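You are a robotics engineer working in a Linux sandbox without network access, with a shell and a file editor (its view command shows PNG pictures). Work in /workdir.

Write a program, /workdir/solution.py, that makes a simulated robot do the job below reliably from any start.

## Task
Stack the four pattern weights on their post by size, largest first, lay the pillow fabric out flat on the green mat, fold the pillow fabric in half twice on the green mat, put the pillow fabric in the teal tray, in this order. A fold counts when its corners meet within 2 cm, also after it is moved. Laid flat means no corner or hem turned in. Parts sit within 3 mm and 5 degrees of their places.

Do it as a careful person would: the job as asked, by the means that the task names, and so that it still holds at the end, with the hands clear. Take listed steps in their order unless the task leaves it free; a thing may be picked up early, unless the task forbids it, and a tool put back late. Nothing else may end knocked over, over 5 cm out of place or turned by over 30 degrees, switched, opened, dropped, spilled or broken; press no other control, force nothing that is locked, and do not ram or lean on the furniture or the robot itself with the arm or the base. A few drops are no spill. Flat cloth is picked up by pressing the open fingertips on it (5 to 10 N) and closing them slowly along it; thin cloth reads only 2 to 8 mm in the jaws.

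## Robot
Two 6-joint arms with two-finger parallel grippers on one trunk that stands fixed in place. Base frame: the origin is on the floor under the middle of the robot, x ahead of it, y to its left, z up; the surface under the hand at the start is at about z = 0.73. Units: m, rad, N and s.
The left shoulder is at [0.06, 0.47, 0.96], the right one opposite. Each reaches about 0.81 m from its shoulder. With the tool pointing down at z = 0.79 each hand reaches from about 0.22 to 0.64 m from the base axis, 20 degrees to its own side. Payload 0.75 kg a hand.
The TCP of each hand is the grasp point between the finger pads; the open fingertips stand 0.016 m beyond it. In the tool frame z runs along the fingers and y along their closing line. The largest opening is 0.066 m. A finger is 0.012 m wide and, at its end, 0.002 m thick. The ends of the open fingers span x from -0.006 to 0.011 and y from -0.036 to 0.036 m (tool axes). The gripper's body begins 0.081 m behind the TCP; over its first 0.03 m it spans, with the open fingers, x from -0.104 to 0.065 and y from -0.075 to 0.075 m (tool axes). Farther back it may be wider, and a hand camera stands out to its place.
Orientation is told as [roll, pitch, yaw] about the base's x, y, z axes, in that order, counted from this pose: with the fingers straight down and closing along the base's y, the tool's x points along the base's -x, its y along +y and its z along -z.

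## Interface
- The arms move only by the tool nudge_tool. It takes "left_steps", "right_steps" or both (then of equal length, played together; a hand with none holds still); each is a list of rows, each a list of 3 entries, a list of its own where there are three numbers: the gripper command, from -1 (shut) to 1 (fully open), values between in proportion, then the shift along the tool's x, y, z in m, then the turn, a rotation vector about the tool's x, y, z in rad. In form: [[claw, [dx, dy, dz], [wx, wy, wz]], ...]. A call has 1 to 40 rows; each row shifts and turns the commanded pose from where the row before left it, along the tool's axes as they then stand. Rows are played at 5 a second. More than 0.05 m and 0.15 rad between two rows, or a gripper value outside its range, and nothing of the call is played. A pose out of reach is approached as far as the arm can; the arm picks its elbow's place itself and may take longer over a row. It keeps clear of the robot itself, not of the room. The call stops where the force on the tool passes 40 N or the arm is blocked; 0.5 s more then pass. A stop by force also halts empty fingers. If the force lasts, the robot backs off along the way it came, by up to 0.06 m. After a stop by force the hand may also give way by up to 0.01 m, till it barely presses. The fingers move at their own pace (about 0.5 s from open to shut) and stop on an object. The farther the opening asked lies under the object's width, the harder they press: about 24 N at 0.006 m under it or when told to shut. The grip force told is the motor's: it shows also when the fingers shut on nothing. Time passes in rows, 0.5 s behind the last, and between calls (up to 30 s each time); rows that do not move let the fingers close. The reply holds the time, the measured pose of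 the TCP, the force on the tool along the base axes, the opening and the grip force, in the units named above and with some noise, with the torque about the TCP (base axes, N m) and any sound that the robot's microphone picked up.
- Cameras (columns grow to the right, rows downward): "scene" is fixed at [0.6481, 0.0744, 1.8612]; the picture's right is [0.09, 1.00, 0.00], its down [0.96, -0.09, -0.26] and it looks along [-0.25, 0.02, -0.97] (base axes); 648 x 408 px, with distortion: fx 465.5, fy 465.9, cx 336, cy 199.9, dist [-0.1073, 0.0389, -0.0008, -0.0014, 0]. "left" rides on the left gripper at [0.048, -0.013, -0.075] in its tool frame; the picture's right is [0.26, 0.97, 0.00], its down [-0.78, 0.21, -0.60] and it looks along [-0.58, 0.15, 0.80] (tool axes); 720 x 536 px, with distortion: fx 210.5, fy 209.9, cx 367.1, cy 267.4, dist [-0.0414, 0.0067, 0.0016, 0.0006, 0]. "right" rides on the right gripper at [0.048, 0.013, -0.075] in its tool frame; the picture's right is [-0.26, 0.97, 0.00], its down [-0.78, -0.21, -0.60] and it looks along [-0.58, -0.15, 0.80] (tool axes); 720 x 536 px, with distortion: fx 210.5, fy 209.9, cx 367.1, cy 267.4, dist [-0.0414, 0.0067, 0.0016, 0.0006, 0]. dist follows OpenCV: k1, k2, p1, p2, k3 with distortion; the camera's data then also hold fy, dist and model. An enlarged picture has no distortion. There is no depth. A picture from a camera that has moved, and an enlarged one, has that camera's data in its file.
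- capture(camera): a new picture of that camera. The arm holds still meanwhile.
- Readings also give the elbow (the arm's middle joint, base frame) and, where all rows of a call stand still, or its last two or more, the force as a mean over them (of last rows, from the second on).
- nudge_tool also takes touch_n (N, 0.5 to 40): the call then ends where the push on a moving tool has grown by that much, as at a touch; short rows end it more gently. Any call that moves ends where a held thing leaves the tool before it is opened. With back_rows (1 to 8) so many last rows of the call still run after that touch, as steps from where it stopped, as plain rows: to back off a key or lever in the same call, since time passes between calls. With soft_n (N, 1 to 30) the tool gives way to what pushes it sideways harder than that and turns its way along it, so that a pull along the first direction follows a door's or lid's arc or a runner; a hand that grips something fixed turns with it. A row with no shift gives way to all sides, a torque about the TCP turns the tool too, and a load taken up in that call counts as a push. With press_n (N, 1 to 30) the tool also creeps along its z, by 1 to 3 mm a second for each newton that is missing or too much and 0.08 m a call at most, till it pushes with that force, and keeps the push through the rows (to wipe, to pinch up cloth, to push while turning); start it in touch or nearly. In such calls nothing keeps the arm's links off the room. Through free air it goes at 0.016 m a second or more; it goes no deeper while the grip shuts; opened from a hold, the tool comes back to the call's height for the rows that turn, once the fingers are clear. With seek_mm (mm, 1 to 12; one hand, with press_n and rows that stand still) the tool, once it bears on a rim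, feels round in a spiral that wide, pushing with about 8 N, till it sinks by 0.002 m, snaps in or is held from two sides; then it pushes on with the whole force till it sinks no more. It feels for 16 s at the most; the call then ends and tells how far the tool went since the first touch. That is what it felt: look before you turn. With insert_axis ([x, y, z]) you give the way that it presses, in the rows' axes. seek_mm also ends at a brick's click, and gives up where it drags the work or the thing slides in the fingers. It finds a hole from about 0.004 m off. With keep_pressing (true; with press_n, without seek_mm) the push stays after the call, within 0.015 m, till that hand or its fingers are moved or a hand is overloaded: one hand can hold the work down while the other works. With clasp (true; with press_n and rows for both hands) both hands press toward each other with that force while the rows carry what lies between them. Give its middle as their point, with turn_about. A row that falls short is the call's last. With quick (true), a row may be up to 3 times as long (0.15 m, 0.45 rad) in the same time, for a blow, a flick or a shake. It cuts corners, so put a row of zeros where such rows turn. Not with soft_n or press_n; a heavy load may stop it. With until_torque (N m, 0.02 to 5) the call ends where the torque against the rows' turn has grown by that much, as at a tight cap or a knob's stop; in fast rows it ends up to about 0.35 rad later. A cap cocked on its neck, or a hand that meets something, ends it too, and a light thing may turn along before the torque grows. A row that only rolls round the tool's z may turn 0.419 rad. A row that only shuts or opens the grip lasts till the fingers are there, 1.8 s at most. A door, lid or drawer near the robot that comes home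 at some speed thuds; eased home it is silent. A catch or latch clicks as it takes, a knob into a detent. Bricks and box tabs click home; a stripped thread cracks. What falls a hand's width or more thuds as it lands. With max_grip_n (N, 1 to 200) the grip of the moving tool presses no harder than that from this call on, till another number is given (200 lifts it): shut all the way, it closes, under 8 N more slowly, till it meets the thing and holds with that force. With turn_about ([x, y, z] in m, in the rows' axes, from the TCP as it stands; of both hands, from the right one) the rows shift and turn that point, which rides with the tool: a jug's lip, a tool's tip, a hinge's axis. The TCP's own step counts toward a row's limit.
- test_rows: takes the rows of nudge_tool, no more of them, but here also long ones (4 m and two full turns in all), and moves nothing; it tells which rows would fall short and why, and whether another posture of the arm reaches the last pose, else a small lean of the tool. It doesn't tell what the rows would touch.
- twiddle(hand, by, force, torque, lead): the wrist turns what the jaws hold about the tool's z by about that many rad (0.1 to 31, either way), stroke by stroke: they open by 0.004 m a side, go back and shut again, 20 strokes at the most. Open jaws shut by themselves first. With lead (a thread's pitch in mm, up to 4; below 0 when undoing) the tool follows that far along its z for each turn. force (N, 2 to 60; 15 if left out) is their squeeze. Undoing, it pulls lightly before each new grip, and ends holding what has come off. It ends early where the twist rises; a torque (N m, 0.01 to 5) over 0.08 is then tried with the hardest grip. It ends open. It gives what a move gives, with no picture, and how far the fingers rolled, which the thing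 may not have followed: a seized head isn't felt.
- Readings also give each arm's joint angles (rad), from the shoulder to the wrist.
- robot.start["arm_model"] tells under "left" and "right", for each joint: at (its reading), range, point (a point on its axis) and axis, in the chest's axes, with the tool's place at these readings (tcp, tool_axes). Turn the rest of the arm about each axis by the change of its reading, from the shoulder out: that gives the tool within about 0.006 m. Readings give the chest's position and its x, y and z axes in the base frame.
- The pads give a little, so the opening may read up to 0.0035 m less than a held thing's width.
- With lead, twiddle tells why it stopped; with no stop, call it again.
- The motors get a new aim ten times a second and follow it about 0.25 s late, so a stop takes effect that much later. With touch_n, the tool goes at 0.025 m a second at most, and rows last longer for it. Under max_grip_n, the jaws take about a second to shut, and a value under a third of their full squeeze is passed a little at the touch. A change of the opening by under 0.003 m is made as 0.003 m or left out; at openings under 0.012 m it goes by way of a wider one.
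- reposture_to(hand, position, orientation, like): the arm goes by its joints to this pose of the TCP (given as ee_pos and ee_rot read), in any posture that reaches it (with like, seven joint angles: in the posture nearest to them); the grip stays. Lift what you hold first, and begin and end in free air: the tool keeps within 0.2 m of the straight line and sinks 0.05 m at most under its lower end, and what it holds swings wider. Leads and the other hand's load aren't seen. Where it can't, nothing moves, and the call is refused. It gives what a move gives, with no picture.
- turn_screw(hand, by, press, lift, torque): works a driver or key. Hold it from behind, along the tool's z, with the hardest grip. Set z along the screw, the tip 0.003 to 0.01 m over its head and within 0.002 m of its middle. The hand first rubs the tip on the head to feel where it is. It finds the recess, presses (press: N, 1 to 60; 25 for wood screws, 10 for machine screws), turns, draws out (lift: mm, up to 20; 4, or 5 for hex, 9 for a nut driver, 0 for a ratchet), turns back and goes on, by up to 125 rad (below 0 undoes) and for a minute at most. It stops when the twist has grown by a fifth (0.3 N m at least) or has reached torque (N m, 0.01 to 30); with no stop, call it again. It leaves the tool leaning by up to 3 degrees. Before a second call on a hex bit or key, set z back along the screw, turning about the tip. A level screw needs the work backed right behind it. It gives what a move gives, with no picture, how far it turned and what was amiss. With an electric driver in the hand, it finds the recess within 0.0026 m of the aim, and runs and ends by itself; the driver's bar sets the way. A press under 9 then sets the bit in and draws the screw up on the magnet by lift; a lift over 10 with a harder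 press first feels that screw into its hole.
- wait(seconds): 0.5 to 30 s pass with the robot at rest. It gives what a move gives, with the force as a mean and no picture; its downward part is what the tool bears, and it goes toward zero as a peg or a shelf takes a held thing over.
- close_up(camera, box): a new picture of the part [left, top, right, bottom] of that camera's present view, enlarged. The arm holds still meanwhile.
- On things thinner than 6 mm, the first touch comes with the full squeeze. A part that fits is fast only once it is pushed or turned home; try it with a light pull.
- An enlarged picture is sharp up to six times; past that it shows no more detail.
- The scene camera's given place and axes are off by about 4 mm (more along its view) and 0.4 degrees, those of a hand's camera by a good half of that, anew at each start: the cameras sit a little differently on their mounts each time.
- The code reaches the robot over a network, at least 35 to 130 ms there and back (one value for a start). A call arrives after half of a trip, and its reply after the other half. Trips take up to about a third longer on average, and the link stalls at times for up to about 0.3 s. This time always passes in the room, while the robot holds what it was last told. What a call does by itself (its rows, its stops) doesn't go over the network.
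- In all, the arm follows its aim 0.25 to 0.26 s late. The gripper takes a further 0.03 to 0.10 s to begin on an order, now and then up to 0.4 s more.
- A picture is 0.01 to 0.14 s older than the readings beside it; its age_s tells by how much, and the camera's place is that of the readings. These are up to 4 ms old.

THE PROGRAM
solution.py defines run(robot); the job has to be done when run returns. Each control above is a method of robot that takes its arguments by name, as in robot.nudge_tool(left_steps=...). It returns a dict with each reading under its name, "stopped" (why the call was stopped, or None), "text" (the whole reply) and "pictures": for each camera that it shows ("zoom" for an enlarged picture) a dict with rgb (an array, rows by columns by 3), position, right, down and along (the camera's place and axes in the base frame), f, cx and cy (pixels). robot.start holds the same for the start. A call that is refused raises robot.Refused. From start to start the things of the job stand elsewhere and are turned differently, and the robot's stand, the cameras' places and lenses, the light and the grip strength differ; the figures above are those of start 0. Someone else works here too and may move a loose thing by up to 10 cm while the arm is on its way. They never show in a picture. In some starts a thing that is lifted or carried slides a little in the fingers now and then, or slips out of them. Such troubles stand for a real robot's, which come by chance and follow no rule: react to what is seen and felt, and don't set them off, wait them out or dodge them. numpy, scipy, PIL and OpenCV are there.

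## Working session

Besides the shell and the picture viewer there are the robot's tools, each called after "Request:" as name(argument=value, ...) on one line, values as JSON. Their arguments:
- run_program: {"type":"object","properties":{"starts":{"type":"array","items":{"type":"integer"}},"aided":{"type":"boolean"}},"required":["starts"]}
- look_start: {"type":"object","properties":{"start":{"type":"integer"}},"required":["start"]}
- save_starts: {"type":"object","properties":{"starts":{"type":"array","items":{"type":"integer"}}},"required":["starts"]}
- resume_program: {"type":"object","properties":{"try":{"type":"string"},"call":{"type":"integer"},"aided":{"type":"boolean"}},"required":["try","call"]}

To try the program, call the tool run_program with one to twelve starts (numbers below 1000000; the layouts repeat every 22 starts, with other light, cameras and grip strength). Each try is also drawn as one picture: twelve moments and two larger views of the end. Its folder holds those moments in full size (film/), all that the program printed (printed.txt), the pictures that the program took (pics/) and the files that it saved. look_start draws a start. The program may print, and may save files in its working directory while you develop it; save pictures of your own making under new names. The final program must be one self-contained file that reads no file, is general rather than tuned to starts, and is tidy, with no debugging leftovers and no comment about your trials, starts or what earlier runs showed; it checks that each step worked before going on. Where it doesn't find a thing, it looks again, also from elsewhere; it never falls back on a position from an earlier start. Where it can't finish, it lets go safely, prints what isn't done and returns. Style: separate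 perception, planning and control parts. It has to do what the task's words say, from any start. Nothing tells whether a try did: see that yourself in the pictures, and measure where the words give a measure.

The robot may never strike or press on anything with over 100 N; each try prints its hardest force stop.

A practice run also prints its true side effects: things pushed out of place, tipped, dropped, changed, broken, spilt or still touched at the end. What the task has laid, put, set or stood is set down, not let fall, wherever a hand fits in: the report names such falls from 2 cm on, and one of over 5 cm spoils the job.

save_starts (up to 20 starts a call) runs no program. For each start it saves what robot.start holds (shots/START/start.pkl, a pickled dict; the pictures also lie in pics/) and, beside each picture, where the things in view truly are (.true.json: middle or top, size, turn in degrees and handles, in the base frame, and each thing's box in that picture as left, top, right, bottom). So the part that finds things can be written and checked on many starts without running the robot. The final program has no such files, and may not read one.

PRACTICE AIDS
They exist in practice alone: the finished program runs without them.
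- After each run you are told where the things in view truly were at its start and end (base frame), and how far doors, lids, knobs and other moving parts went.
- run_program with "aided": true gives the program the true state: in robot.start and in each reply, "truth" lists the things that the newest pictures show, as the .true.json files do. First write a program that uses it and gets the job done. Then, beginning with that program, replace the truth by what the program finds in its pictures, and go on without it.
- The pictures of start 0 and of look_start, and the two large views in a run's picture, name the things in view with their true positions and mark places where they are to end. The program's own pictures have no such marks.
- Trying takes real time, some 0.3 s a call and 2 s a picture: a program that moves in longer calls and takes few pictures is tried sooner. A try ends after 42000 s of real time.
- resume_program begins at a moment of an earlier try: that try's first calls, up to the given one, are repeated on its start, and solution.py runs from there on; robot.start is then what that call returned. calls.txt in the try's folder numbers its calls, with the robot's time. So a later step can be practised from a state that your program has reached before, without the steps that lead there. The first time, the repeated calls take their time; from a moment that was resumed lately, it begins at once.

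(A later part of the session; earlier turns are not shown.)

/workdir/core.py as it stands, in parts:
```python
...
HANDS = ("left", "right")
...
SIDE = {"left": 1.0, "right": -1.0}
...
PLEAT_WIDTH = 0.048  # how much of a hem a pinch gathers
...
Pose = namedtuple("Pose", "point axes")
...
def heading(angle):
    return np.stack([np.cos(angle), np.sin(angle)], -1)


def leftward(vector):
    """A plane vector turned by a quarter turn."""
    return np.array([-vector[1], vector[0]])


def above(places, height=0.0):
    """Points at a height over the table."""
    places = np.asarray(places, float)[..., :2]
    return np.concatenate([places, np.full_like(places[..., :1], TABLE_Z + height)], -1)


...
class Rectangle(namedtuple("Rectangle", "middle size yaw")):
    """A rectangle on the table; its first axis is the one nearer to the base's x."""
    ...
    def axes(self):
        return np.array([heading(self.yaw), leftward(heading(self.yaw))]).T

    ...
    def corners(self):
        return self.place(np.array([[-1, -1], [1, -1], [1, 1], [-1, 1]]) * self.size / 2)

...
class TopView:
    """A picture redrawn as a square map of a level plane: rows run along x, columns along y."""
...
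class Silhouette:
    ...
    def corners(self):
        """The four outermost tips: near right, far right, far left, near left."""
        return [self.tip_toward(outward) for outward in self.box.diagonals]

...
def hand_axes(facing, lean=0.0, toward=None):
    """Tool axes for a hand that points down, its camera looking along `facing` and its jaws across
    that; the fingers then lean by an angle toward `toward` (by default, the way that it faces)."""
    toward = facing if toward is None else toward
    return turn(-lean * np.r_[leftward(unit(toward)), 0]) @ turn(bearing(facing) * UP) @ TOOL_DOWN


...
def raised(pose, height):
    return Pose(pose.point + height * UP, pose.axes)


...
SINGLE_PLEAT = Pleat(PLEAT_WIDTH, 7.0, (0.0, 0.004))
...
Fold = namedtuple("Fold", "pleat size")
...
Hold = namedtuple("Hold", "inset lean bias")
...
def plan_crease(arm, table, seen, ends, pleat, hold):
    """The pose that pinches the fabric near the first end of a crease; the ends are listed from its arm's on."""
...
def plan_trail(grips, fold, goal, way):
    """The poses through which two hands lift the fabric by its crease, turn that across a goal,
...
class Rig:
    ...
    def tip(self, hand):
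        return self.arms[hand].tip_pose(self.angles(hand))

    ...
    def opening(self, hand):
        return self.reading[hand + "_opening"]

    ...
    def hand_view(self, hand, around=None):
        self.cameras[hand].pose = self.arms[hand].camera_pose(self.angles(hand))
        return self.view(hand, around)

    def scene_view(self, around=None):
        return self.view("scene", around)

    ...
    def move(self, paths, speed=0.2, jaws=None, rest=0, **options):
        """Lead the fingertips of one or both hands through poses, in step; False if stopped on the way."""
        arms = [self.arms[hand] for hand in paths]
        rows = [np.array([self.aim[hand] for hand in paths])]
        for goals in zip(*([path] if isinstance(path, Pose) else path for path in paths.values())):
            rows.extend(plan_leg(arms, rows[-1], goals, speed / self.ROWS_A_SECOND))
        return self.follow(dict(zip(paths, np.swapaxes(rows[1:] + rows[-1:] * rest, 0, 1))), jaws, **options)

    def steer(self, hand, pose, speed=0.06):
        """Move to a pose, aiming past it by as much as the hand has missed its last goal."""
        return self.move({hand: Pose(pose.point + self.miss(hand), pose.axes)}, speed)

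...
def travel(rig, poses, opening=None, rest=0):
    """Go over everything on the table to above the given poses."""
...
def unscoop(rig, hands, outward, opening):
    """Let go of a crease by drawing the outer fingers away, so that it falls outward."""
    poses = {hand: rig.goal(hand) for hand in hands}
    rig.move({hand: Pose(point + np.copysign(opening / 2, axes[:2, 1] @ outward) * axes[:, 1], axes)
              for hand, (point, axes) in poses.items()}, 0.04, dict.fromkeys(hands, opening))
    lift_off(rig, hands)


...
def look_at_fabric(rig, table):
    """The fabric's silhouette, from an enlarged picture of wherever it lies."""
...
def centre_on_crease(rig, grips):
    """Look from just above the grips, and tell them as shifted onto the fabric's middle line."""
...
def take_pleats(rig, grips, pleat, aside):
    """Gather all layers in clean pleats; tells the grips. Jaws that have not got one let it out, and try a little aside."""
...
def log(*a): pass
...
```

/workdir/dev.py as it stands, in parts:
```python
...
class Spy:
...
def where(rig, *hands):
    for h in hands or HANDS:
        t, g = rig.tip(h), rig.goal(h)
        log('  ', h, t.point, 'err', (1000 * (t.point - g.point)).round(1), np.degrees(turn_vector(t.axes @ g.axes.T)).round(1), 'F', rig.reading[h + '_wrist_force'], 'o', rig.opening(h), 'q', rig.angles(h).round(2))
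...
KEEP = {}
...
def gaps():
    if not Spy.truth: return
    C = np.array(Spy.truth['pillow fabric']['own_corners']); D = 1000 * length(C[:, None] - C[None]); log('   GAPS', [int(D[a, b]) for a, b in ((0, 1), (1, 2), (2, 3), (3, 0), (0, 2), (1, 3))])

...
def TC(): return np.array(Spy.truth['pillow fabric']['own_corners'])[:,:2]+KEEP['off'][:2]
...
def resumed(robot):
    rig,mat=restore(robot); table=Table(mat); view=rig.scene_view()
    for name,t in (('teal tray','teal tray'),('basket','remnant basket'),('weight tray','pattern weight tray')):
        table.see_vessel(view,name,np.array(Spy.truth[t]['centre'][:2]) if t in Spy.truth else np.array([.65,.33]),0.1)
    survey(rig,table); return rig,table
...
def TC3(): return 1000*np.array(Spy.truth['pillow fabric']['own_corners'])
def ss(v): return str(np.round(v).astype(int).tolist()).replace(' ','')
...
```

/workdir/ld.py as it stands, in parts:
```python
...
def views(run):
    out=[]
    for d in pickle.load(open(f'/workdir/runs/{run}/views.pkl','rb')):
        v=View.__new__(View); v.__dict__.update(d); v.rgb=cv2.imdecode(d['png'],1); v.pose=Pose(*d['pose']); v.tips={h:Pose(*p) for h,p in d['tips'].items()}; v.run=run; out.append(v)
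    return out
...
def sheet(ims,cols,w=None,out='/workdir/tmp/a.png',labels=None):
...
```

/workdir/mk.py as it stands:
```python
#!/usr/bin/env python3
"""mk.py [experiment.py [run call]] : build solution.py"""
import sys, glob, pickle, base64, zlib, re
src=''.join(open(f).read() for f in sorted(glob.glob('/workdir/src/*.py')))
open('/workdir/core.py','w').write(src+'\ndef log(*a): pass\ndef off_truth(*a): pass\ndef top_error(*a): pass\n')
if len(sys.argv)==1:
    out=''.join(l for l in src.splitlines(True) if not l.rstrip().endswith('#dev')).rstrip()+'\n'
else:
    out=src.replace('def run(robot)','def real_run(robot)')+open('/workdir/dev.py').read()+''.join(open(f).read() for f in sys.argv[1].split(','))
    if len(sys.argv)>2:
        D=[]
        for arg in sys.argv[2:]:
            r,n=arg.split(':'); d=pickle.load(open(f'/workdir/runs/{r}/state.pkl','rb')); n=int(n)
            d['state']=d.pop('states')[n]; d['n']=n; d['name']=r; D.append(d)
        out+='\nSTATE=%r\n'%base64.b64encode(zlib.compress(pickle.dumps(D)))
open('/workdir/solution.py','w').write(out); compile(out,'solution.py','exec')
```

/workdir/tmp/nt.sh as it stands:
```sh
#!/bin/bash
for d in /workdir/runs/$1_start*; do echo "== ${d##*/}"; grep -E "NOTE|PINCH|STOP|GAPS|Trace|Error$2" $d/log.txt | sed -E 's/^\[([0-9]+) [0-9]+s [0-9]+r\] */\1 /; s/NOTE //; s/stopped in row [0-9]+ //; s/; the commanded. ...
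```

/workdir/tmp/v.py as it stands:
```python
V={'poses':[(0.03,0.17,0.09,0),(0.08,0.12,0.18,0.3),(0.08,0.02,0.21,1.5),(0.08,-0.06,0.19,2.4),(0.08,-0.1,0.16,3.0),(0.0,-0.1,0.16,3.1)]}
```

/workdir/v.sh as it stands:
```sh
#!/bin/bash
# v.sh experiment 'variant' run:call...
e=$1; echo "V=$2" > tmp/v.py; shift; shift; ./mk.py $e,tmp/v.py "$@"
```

View /workdir/tmp/a.png

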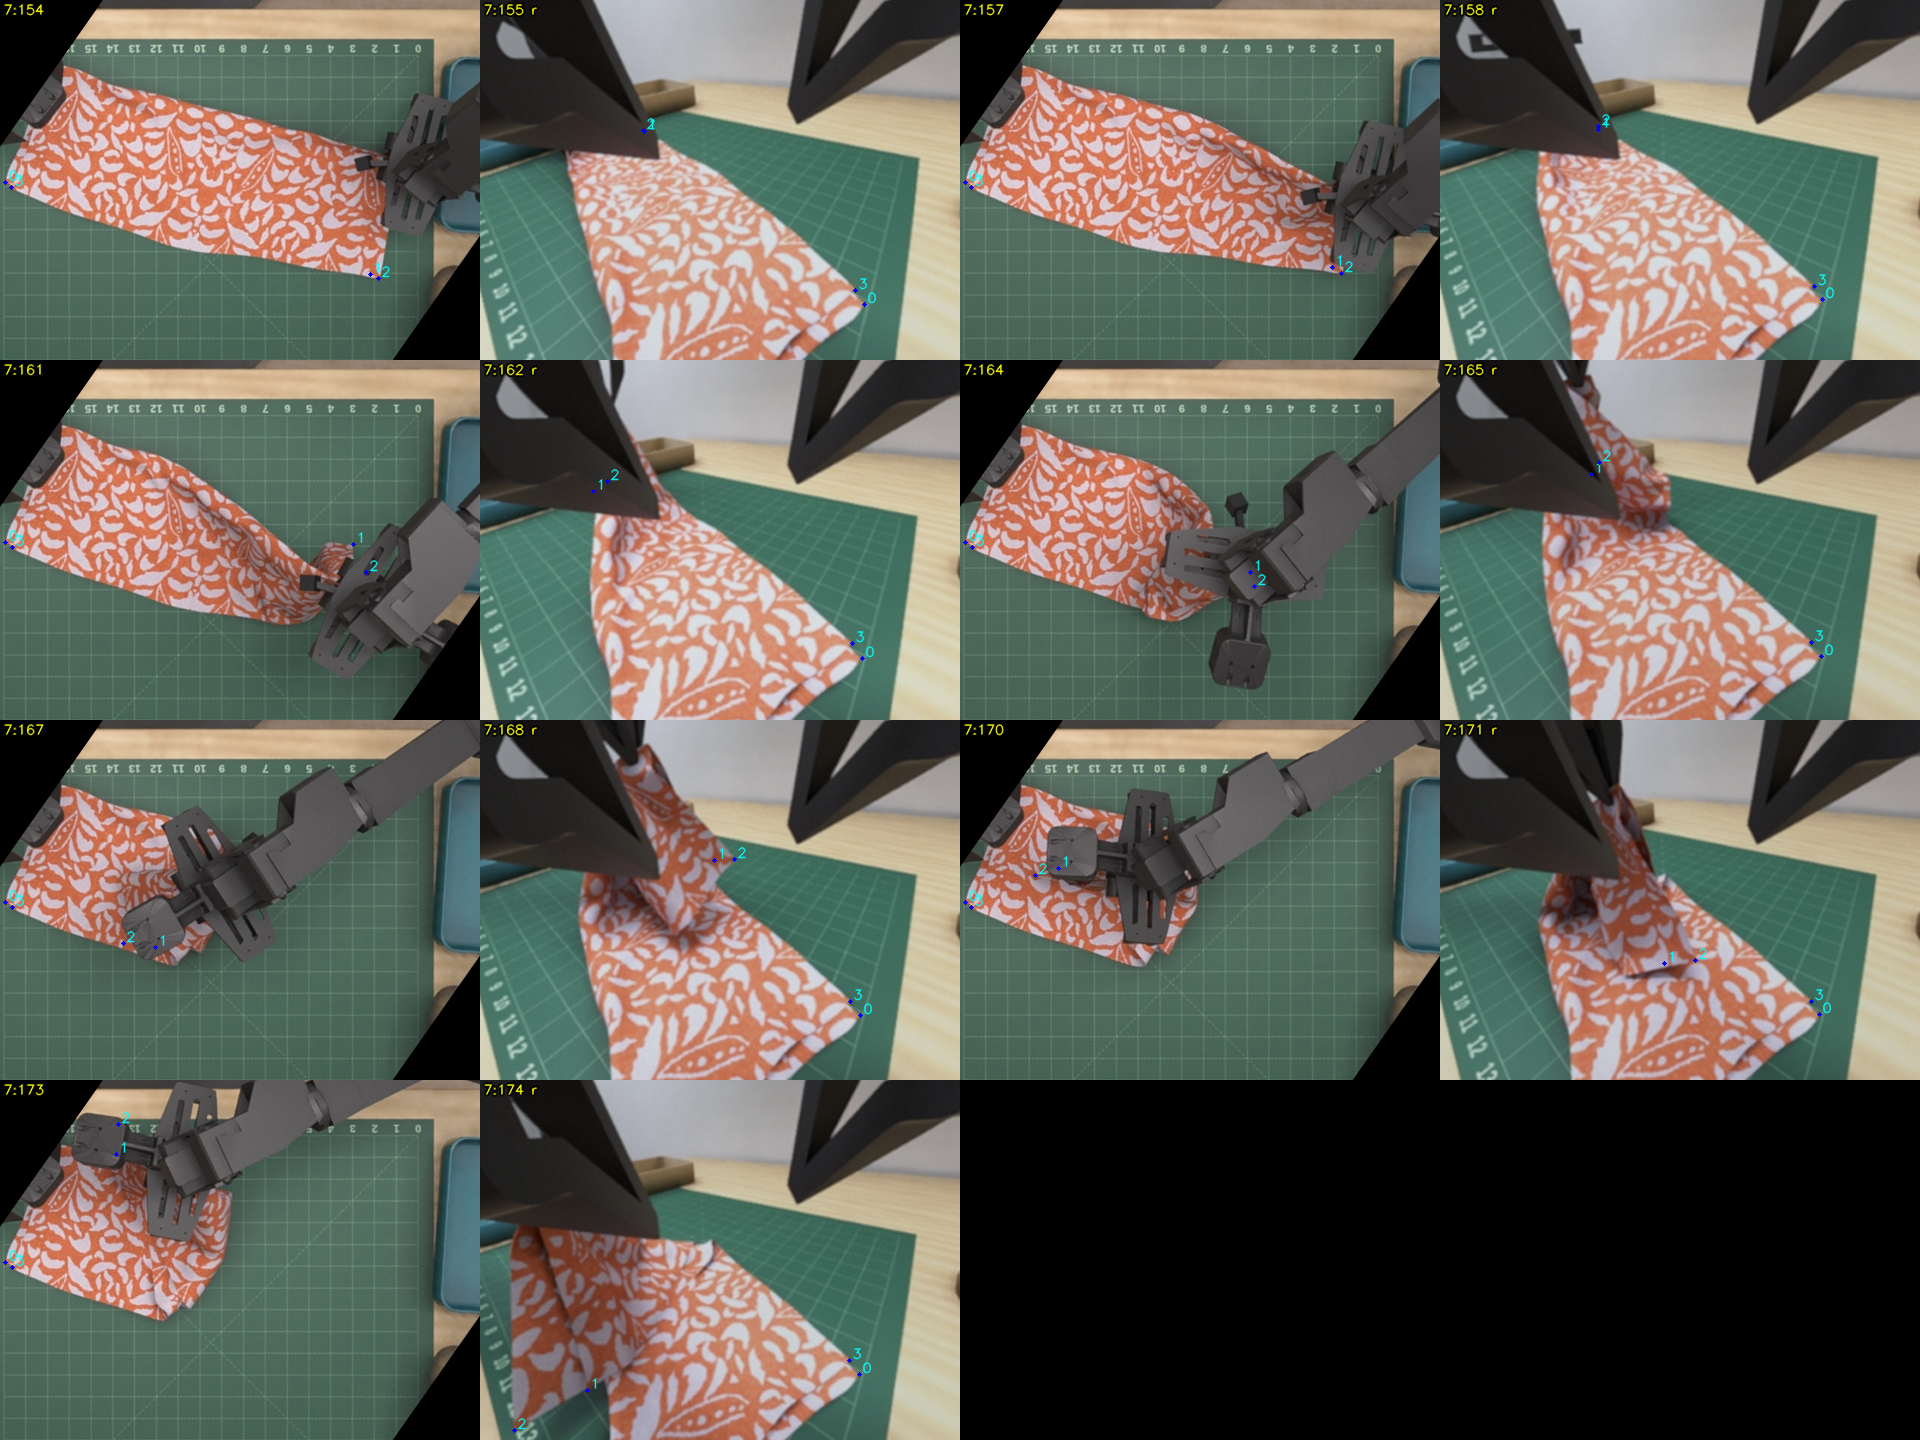

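```bash
cd /workdir; python3 - <<'EOF'
import json,glob,numpy as np
for s in range(22):
    T={}
    for f in glob.glob(f'shots/{s}/**/*.true.json',recursive=True):
        d=json.load(open(f)); d=d if isinstance(d,list) else d.get('things',d.get('truth'))
        for t in d: T[t['name']]=t
    c=lambda n:np.round(1000*np.array(T[n].get('centre',T[n].get('top'))[:2])).astype(int).tolist() if n in T else None
    print(s,'mat',c('green mat'),'wt',c('pattern weight tray'),'post',c('weight post'),'teal',c('teal tray'),round(T['teal tray']['yaw']),'basket',c('remnant basket'))
print(T['pattern weight tray']['size'],T['remnant basket']['size'])
EOF
```

```text
0 mat [475, 75] wt [369, -283] post [554, -252] teal [390, 480] -93 basket None
1 mat [475, -25] wt [362, -383] post [565, -330] teal [370, 328] -85 basket None
2 mat [475, -25] wt [356, -415] post [533, -404] teal [383, 321] -81 basket None
3 mat [475, 75] wt [399, -301] post [569, -280] teal [384, 413] -91 basket [681, 480]
4 mat [475, -25] wt [380, -390] post [562, -352] teal [368, 356] -88 basket NoneTraceback (most recent call last):
  File "<stdin>", line 8, in <module>
KeyError: 'teal tray'
```

```bash
cd /workdir; cat > e58.py <<'EOF'
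def shot(rig,tag,pic=True):
    t=rig.tip('right'); v=rig.hand_view('right') if pic else rig.scene_view(); C=TC3(); mv=KEEP['mv']; st=KEEP['st']; o=1000*np.r_[KEEP['off'][:2],-.73]
    log('NOTE',tag,'mv',ss(C[mv[0]]+o),ss(C[mv[1]]-C[mv[0]]),'st',ss(C[st[0]]+o),ss(C[st[1]]-C[st[0]]),'o%.1f'%(1000*rig.opening('right')))
def first(rig,table):
    seen=look_at_fabric(rig,table); gaps()
    ends=np.array([c.place for c in seen.corners()])[np.array([(2,3),(0,1)])].mean(1)
    grips={h:plan_crease(rig.arms[h],table,seen,ends[::int(SIDE[h])],SINGLE_PLEAT,Hold(V.get('in',0.022),0.0,0.0)) for h in HANDS}
    F1=Fold(SINGLE_PLEAT,np.array([0.155,0.435])); goal=Rectangle(np.array(V.get('at',[0.495,-0.035])),None,V.get('yaw',0.12))
    travel(rig,grips,PLEAT_WIDTH); grips=take_pleats(rig,centre_on_crease(rig,grips),SINGLE_PLEAT,np.zeros(2))
    up,down=plan_trail(grips,F1,goal,1); rig.move(up,speed=0.12,rest=2); rig.move(down,speed=0.12,rest=2)
    unscoop(rig,['right'],goal.axes[:,0],0.03); rig.scene_view(); C=TC3(); k=np.argsort(-C[:,1]); KEEP.update(mv=sorted(k[:2]),st=sorted(k[2:]),goal=tuple(goal))
    shot(rig,'F1',False); log('NOTE at',Spy.n)
def jaw_pose(lower,yaw,lean,opening,side=1):
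    d=heading(yaw); axes=hand_axes(side*leftward(d),lean,d); n=axes[:,1]*np.sign(axes[2,1])
    return Pose(lower+opening/2*n,axes)
def main(robot):
    rig,table=resumed(robot); log('NOTE',str(V).replace("'",'').replace(' ',''))
    if 'goal' not in KEEP: first(rig,table)
    goal=Rectangle(*KEEP['goal']); u,e=goal.axes.T; pair=TC()[KEEP['mv']].mean(0); A=rig.goal('left'); yaw=goal.yaw+V.get('phi',0.6); d=heading(yaw); lean=V.get('lean',0.9)
    spot=pair+V.get('deep',0.018)*u-V.get('inset',0.016)*e
    B=lambda back,z,o=0.066: jaw_pose(above(spot-back*d,z),yaw,lean,o)
    rig.move({'right':raised(rig.goal('right'),0.05)},jaws={'right':0.066}); rig.move({'right':B(0.06,0.06)},speed=0.15); rig.move({'right':B(0.045,0.004)},speed=0.1,rest=1); where(rig); shot(rig,'ready')
    for du,de,z in V['lifts']:
        rig.move({'left':Pose(above(A.point[:2]+du*u+de*e,z),A.axes)},speed=0.1,rest=2); shot(rig,f'A{du},{de},{z}')
    if V.get('stop')==1: return
    rig.steer('right',B(0.006,0.002),0.05); where(rig,'right'); shot(rig,'in')
    rig.move({'left':Pose(above(A.point[:2]-0.012*u,0.03),A.axes),'right':Pose(rig.goal('right').point+np.r_[0.006*d,0],rig.goal('right').axes)},speed=0.06,rest=1); shot(rig,'low')
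    g=rig.goal('right'); n=g.axes[:,1]*np.sign(g.axes[2,1]); rig.move({'right':Pose(g.point-0.028*n,g.axes)},speed=0.03,jaws={'right':0.0015},rest=3); shot(rig,'shut')
    rig.move({h:raised(rig.goal(h),0.04) for h in HANDS},speed=0.06,rest=1); shot(rig,'up'); log('NOTE at',Spy.n)
EOF
./v.sh e58.py "{'lifts':[(-0.02,0,0.06),(-0.03,0,0.085),(-0.04,0,0.1)]}" 069_start7:134
```

```text
(no output)
```

Request:
resume_program(try="069_start7", call=134, aided=true)

```text
start 7: the program ran to its end; ended at 236 s after 38 calls; force stops 1, the hardest at 40 N; side effects: pillow fabric is still touched; picture: runs/103_start7/film.png
truly, at the start (base frame, m): weight post middle [0.573, -0.366, 0.772], turned 131.0 degrees; large pattern weight middle [0.403, -0.447, 0.744], turned -94.0 degrees; medium pattern weight middle [0.324, -0.37, 0.744], turned 111.0 degrees; small pattern weight middle [0.325, -0.443, 0.744], turned 1.0 degrees; tiny pattern weight middle [0.408, -0.371, 0.744], turned -94.0 degrees; pillow fabric middle [0.65, 0.318, 0.753], its own corners [[0.746, 0.395, 0.745], [0.574, 0.422, 0.739], [0.54, 0.251, 0.739], [0.741, 0.222, 0.747]], 27% lying open; green mat top [0.475, -0.025, 0.73], turned 90.0 degrees; fabric tray top [0.394, 0.366, 0.734], turned -94.0 degrees; pattern weight tray middle [0.358, -0.414, 0.736], turned -94.0 degrees; teal tray middle [0.394, 0.366, 0.75], turned -94.0 degrees; remnant basket middle [0.65, 0.315, 0.76], turned -100.0 degrees
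truly, at the end (base frame, m): weight post middle [0.573, -0.366, 0.772], turned 131.0 degrees; large pattern weight middle [0.403, -0.447, 0.744], turned -94.0 degrees; medium pattern weight middle [0.324, -0.37, 0.744], turned 111.0 degrees; small pattern weight middle [0.325, -0.443, 0.744], turned 1.0 degrees; tiny pattern weight middle [0.408, -0.371, 0.744], turned -94.0 degrees; pillow fabric middle [0.436, -0.042, 0.739], its own corners [[0.393, -0.27, 0.731], [0.338, 0.149, 0.749], [0.348, 0.174, 0.731], [0.421, -0.251, 0.731]], 49% lying open; green mat top [0.475, -0.025, 0.73], turned 90.0 degrees; fabric tray top [0.394, 0.366, 0.734], turned -94.0 degrees; teal tray middle [0.394, 0.366, 0.75], turned -94.0 degrees; remnant basket middle [0.65, 0.315, 0.76], turned -100.0 degrees
```

```bash
cd /workdir; tmp/nt.sh 103; grep -E " err " runs/103_start7/log.txt | tail -3 | cut -c1-200; R=0.14 python3 tmp/hv.py 103 4 7:150-200
```

```text
== 103_start7
136 {lifts:[(-0.02,0,0.06),(-0.03,0,0.085),(-0.04,0,0.1)]}|138 GAPS [430, 312, 435, 308, 535, 529]|141 axis 0.92 0 -0.04|142 axis 0.86 -2 -0.04|145 Pl0.0023|145 Pr0.0023|151 F1 mv [329,151,1] [4,13,0] st [383,-279,1] [28,20,0] o29.6|151 at 151|155 ready mv [329,151,1] [4,13,0] st [383,-279,1] [28,20,0] o65.7|157 A-0.02,0,0.06 mv [326,153,1] [4,13,0] st [383,-275,1] [28,18,0] o65.7|159 A-0.03,0,0.085 mv [330,162,1] [3,13,0] st [384,-267,1] [29,19,0] o65.7|161 A-0.04,0,0.1 mv [331,168,1] [3,13,0] st [385,-261,1] [28,19,0] o65.7|162 STOP (right hand): the force on the tool passed its limit at 40 N (the readings are from after the stop)|163 in mv [332,168,1] [2,13,0] st [385,-261,1] [28,19,0] o65.5|167 low mv [335,168,1] [3,13,1] st [385,-261,1] [28,19,0] o65.7|168 STOP None|169 shut mv [337,168,1] [1,13,0] st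 [385,-261,1] [28,19,0] o40.5|172 up mv [330,158,19] [10,25,-18] st [385,-261,1] [28,19,0] o1.7|172 at 172|
[154 222s 115r]    left [0.4714 0.1574 0.7353] err [-0.5  0.7 -2.7] [ 0.2  0.3 -0. ] F [-3.1, 3.0, 2.1] o 0.0023 q [ 0.66  0.82  1.34  0.03  0.86 -0.83]
[154 222s 115r]    right [0.3308 0.129  0.7588] err [-1.6  1.2 -1.1] [-0.3  0.1  0.3] F [-4.1, -8.4, 9.1] o 0.0657 q [ 1.27  0.94  1.33 -1.44  0.42  0.2 ]
[162 228s 141r]    right [0.3372 0.1427 0.7591] err [0. 0. 0.] [0. 0. 0.] F [1.0, 6.2, 0.1] o 0.0655 q [ 1.26  0.98  1.25 -1.35  0.42  0.07]
```

View /workdir/tmp/a.png

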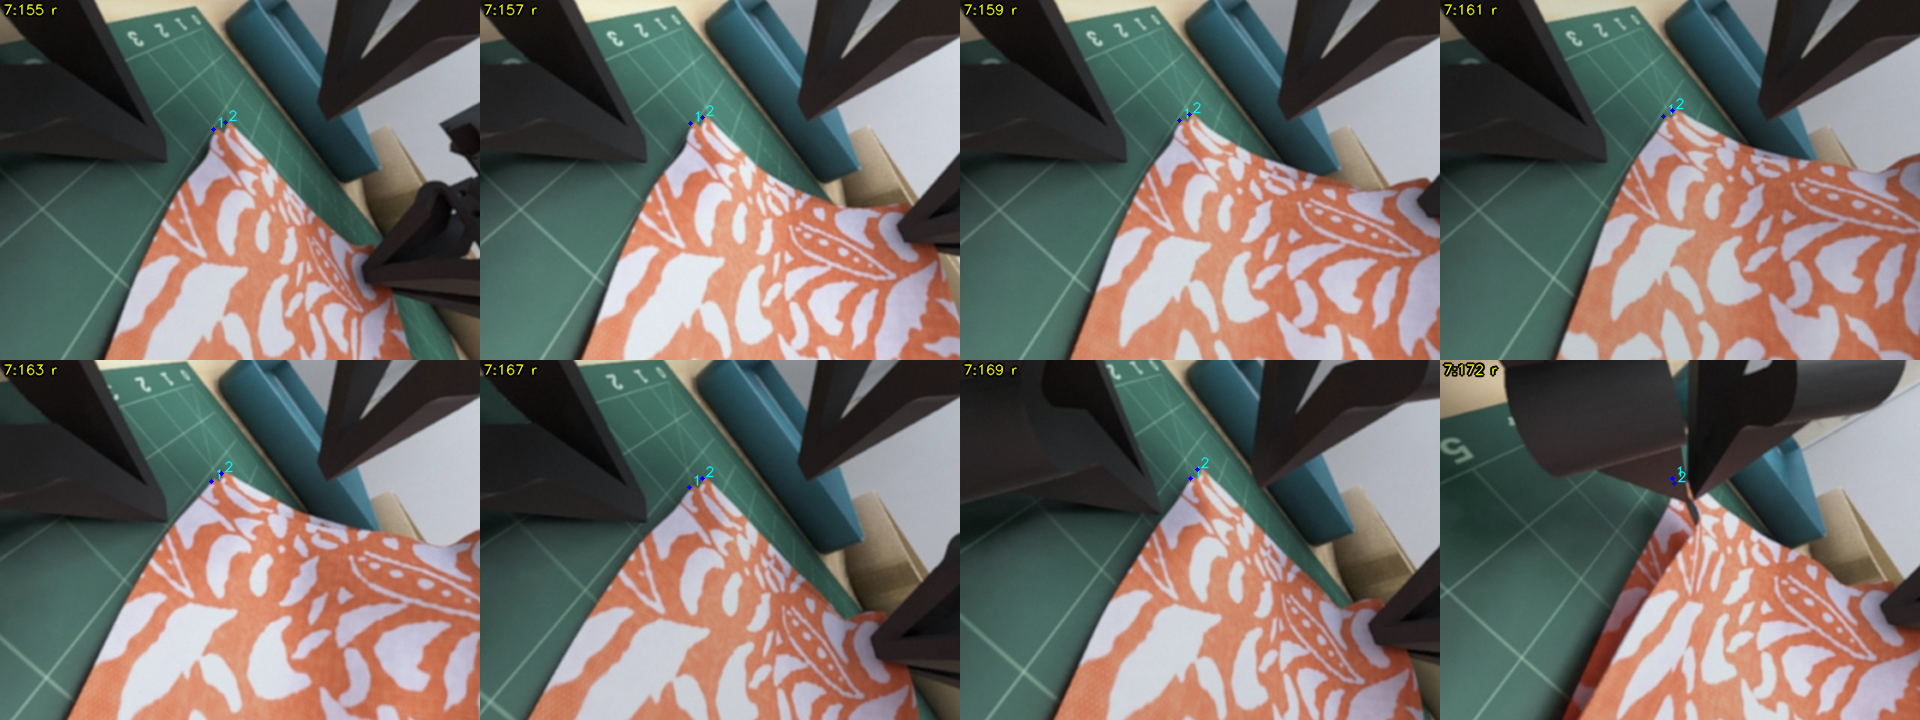

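```bash
cd /workdir; python3 - <<'EOF'
from ld import *
ims=[];lab=[]
for r in ('093_start0','093_start7','093_start10'):
    v=[v for v in views(r) if v.kind=='scene_view' and np.any(v.distortion)][-1]
    t=TopView(v,(0.36,0.0),0.42,0.0013); im=t.rgb.copy()
    for x in (0.1,0.2,0.24,0.3):
        k=int((x-t.origin[0])/t.step); cv2.line(im,(0,k),(30,k),(255,0,0),1); cv2.putText(im,str(x),(32,k),0,0.4,(255,255,0))
    ims.append(im[:420]); lab.append(r)
im=cv2.imread('runs/103_start7/film/'+sorted(os.listdir('runs/103_start7/film'))[-1])[...,::-1]; print(os.listdir('runs/103_start7/film'),im.shape)
ims.append(cv2.resize(im,(ims[0].shape[1],420))); lab.append('film')
sheet(ims,2,labels=lab)
EOF
```

```text
['03_188s.png', '02_188s.png', '07_216s.png', '08_216s.png', '10_228s.png', '09_216s.png', '04_189s.png', '01_187s.png', '00_187s.png', '06_214s.png', '05_203s.png', '11_236s.png'] (400, 640, 3)
```

View /workdir/tmp/a.png

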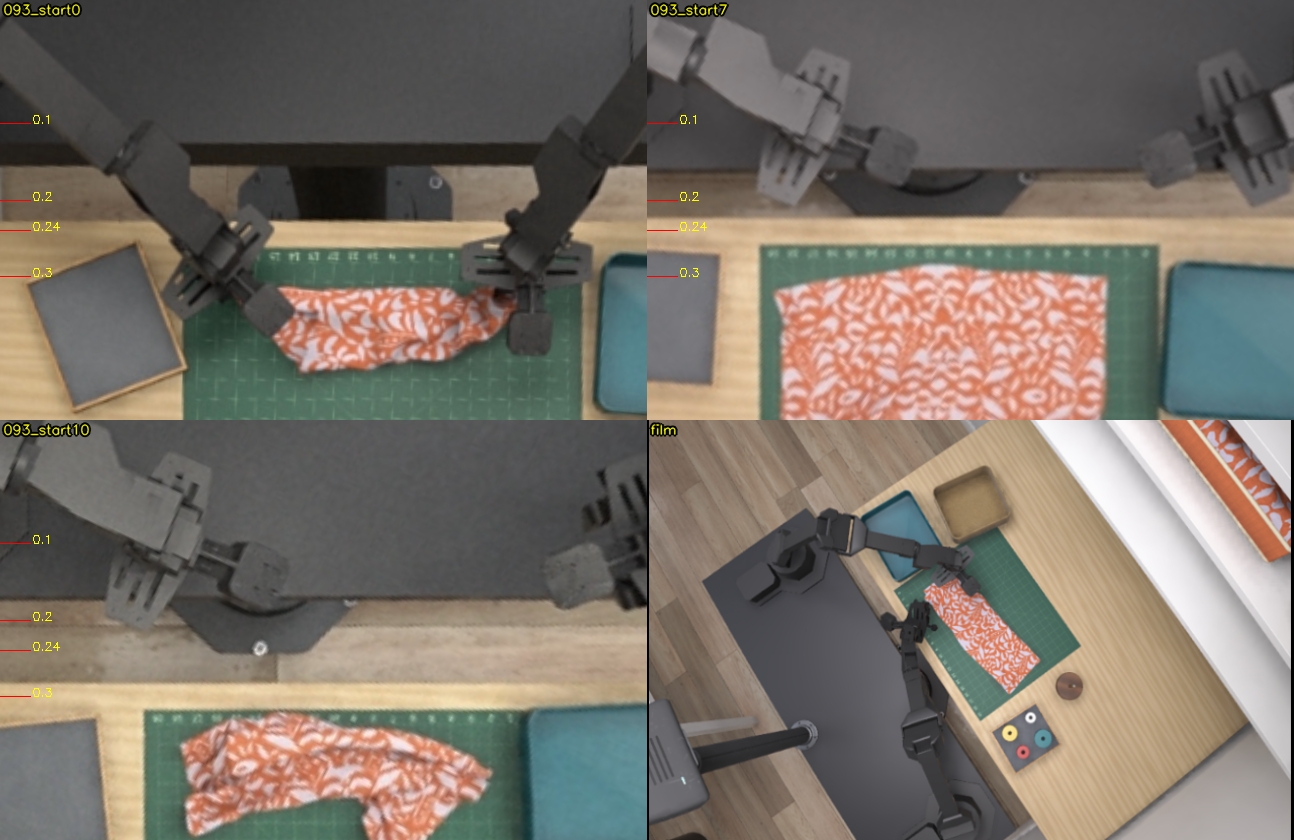

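```bash
cd /workdir; ls; wc -l src/*; cat v.sh; cat mk.py
```

```text
cam.py
core.py
cors.py
dev.py
e1.py
e10.py
e11.py
e12.py
e13.py
e14.py
e15.py
e16.py
e17.py
e18.py
e19.py
e2.py
e20.py
e21.py
e22.py
e23.py
e24.py
e25.py
e26.py
e27.py
e28.py
e29.py
e3.py
e30.py
e31.py
e32.py
e33.py
e34.py
e35.py
e36.py
e37.py
e38.py
e39.py
e4.py
e40.py
e41.py
e42.py
e43.py
e44.py
e45.py
e46.py
e47.py
e48.py
e49.py
e5.py
e50.py
e51.py
e52.py
e53.py
e54.py
e55.py
e56.py
e57.py
e58.py
e6.py
e7.py
e8.py
e9.py
ed.py
fitm.py
kin.py
ld.py
mk.py
mont.py
pick.py
pics
reg.py
runs
shots
solution.py
src
start0
summ.py
tmp
tops.py
v.sh
xb.py
xf.py
xlib.py
   144 src/00_head.py
   195 src/10_view.py
   119 src/15_things.py
   232 src/20_fabric_view.py
   136 src/30_arm.py
    70 src/35_reach.py
    26 src/38_weight_plan.py
   255 src/40_fabric_plan.py
   177 src/50_rig.py
   132 src/55_hands.py
    58 src/60_calib.py
   140 src/65_weights.py
   255 src/75_fabric.py
   126 src/80_fold.py
  2065 total
#!/bin/bash
# v.sh experiment 'variant' run:call...
e=$1; echo "V=$2" > tmp/v.py; shift; shift; ./mk.py $e,tmp/v.py "$@"
#!/usr/bin/env python3
"""mk.py [experiment.py [run call]] : build solution.py"""
import sys, glob, pickle, base64, zlib, re
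src=''.join(open(f).read() for f in sorted(glob.glob('/workdir/src/*.py')))
open('/workdir/core.py','w').write(src+'\ndef log(*a): pass\ndef off_truth(*a): pass\ndef top_error(*a): pass\n')
if len(sys.argv)==1:
    out=''.join(l for l in src.splitlines(True) if not l.rstrip().endswith('#dev')).rstrip()+'\n'
else:
    out=src.replace('def run(robot)','def real_run(robot)')+open('/workdir/dev.py').read()+''.join(open(f).read() for f in sys.argv[1].split(','))
    if len(sys.argv)>2:
        D=[]
        for arg in sys.argv[2:]:
            r,n=arg.split(':'); d=pickle.load(open(f'/workdir/runs/{r}/state.pkl','rb')); n=int(n)
            d['state']=d.pop('states')[n]; d['n']=n; d['name']=r; D.append(d)
        out+='\nSTATE=%r\n'%base64.b64encode(zlib.compress(pickle.dumps(D)))
open('/workdir/solution.py','w').write(out); compile(out,'solution.py','exec')
```

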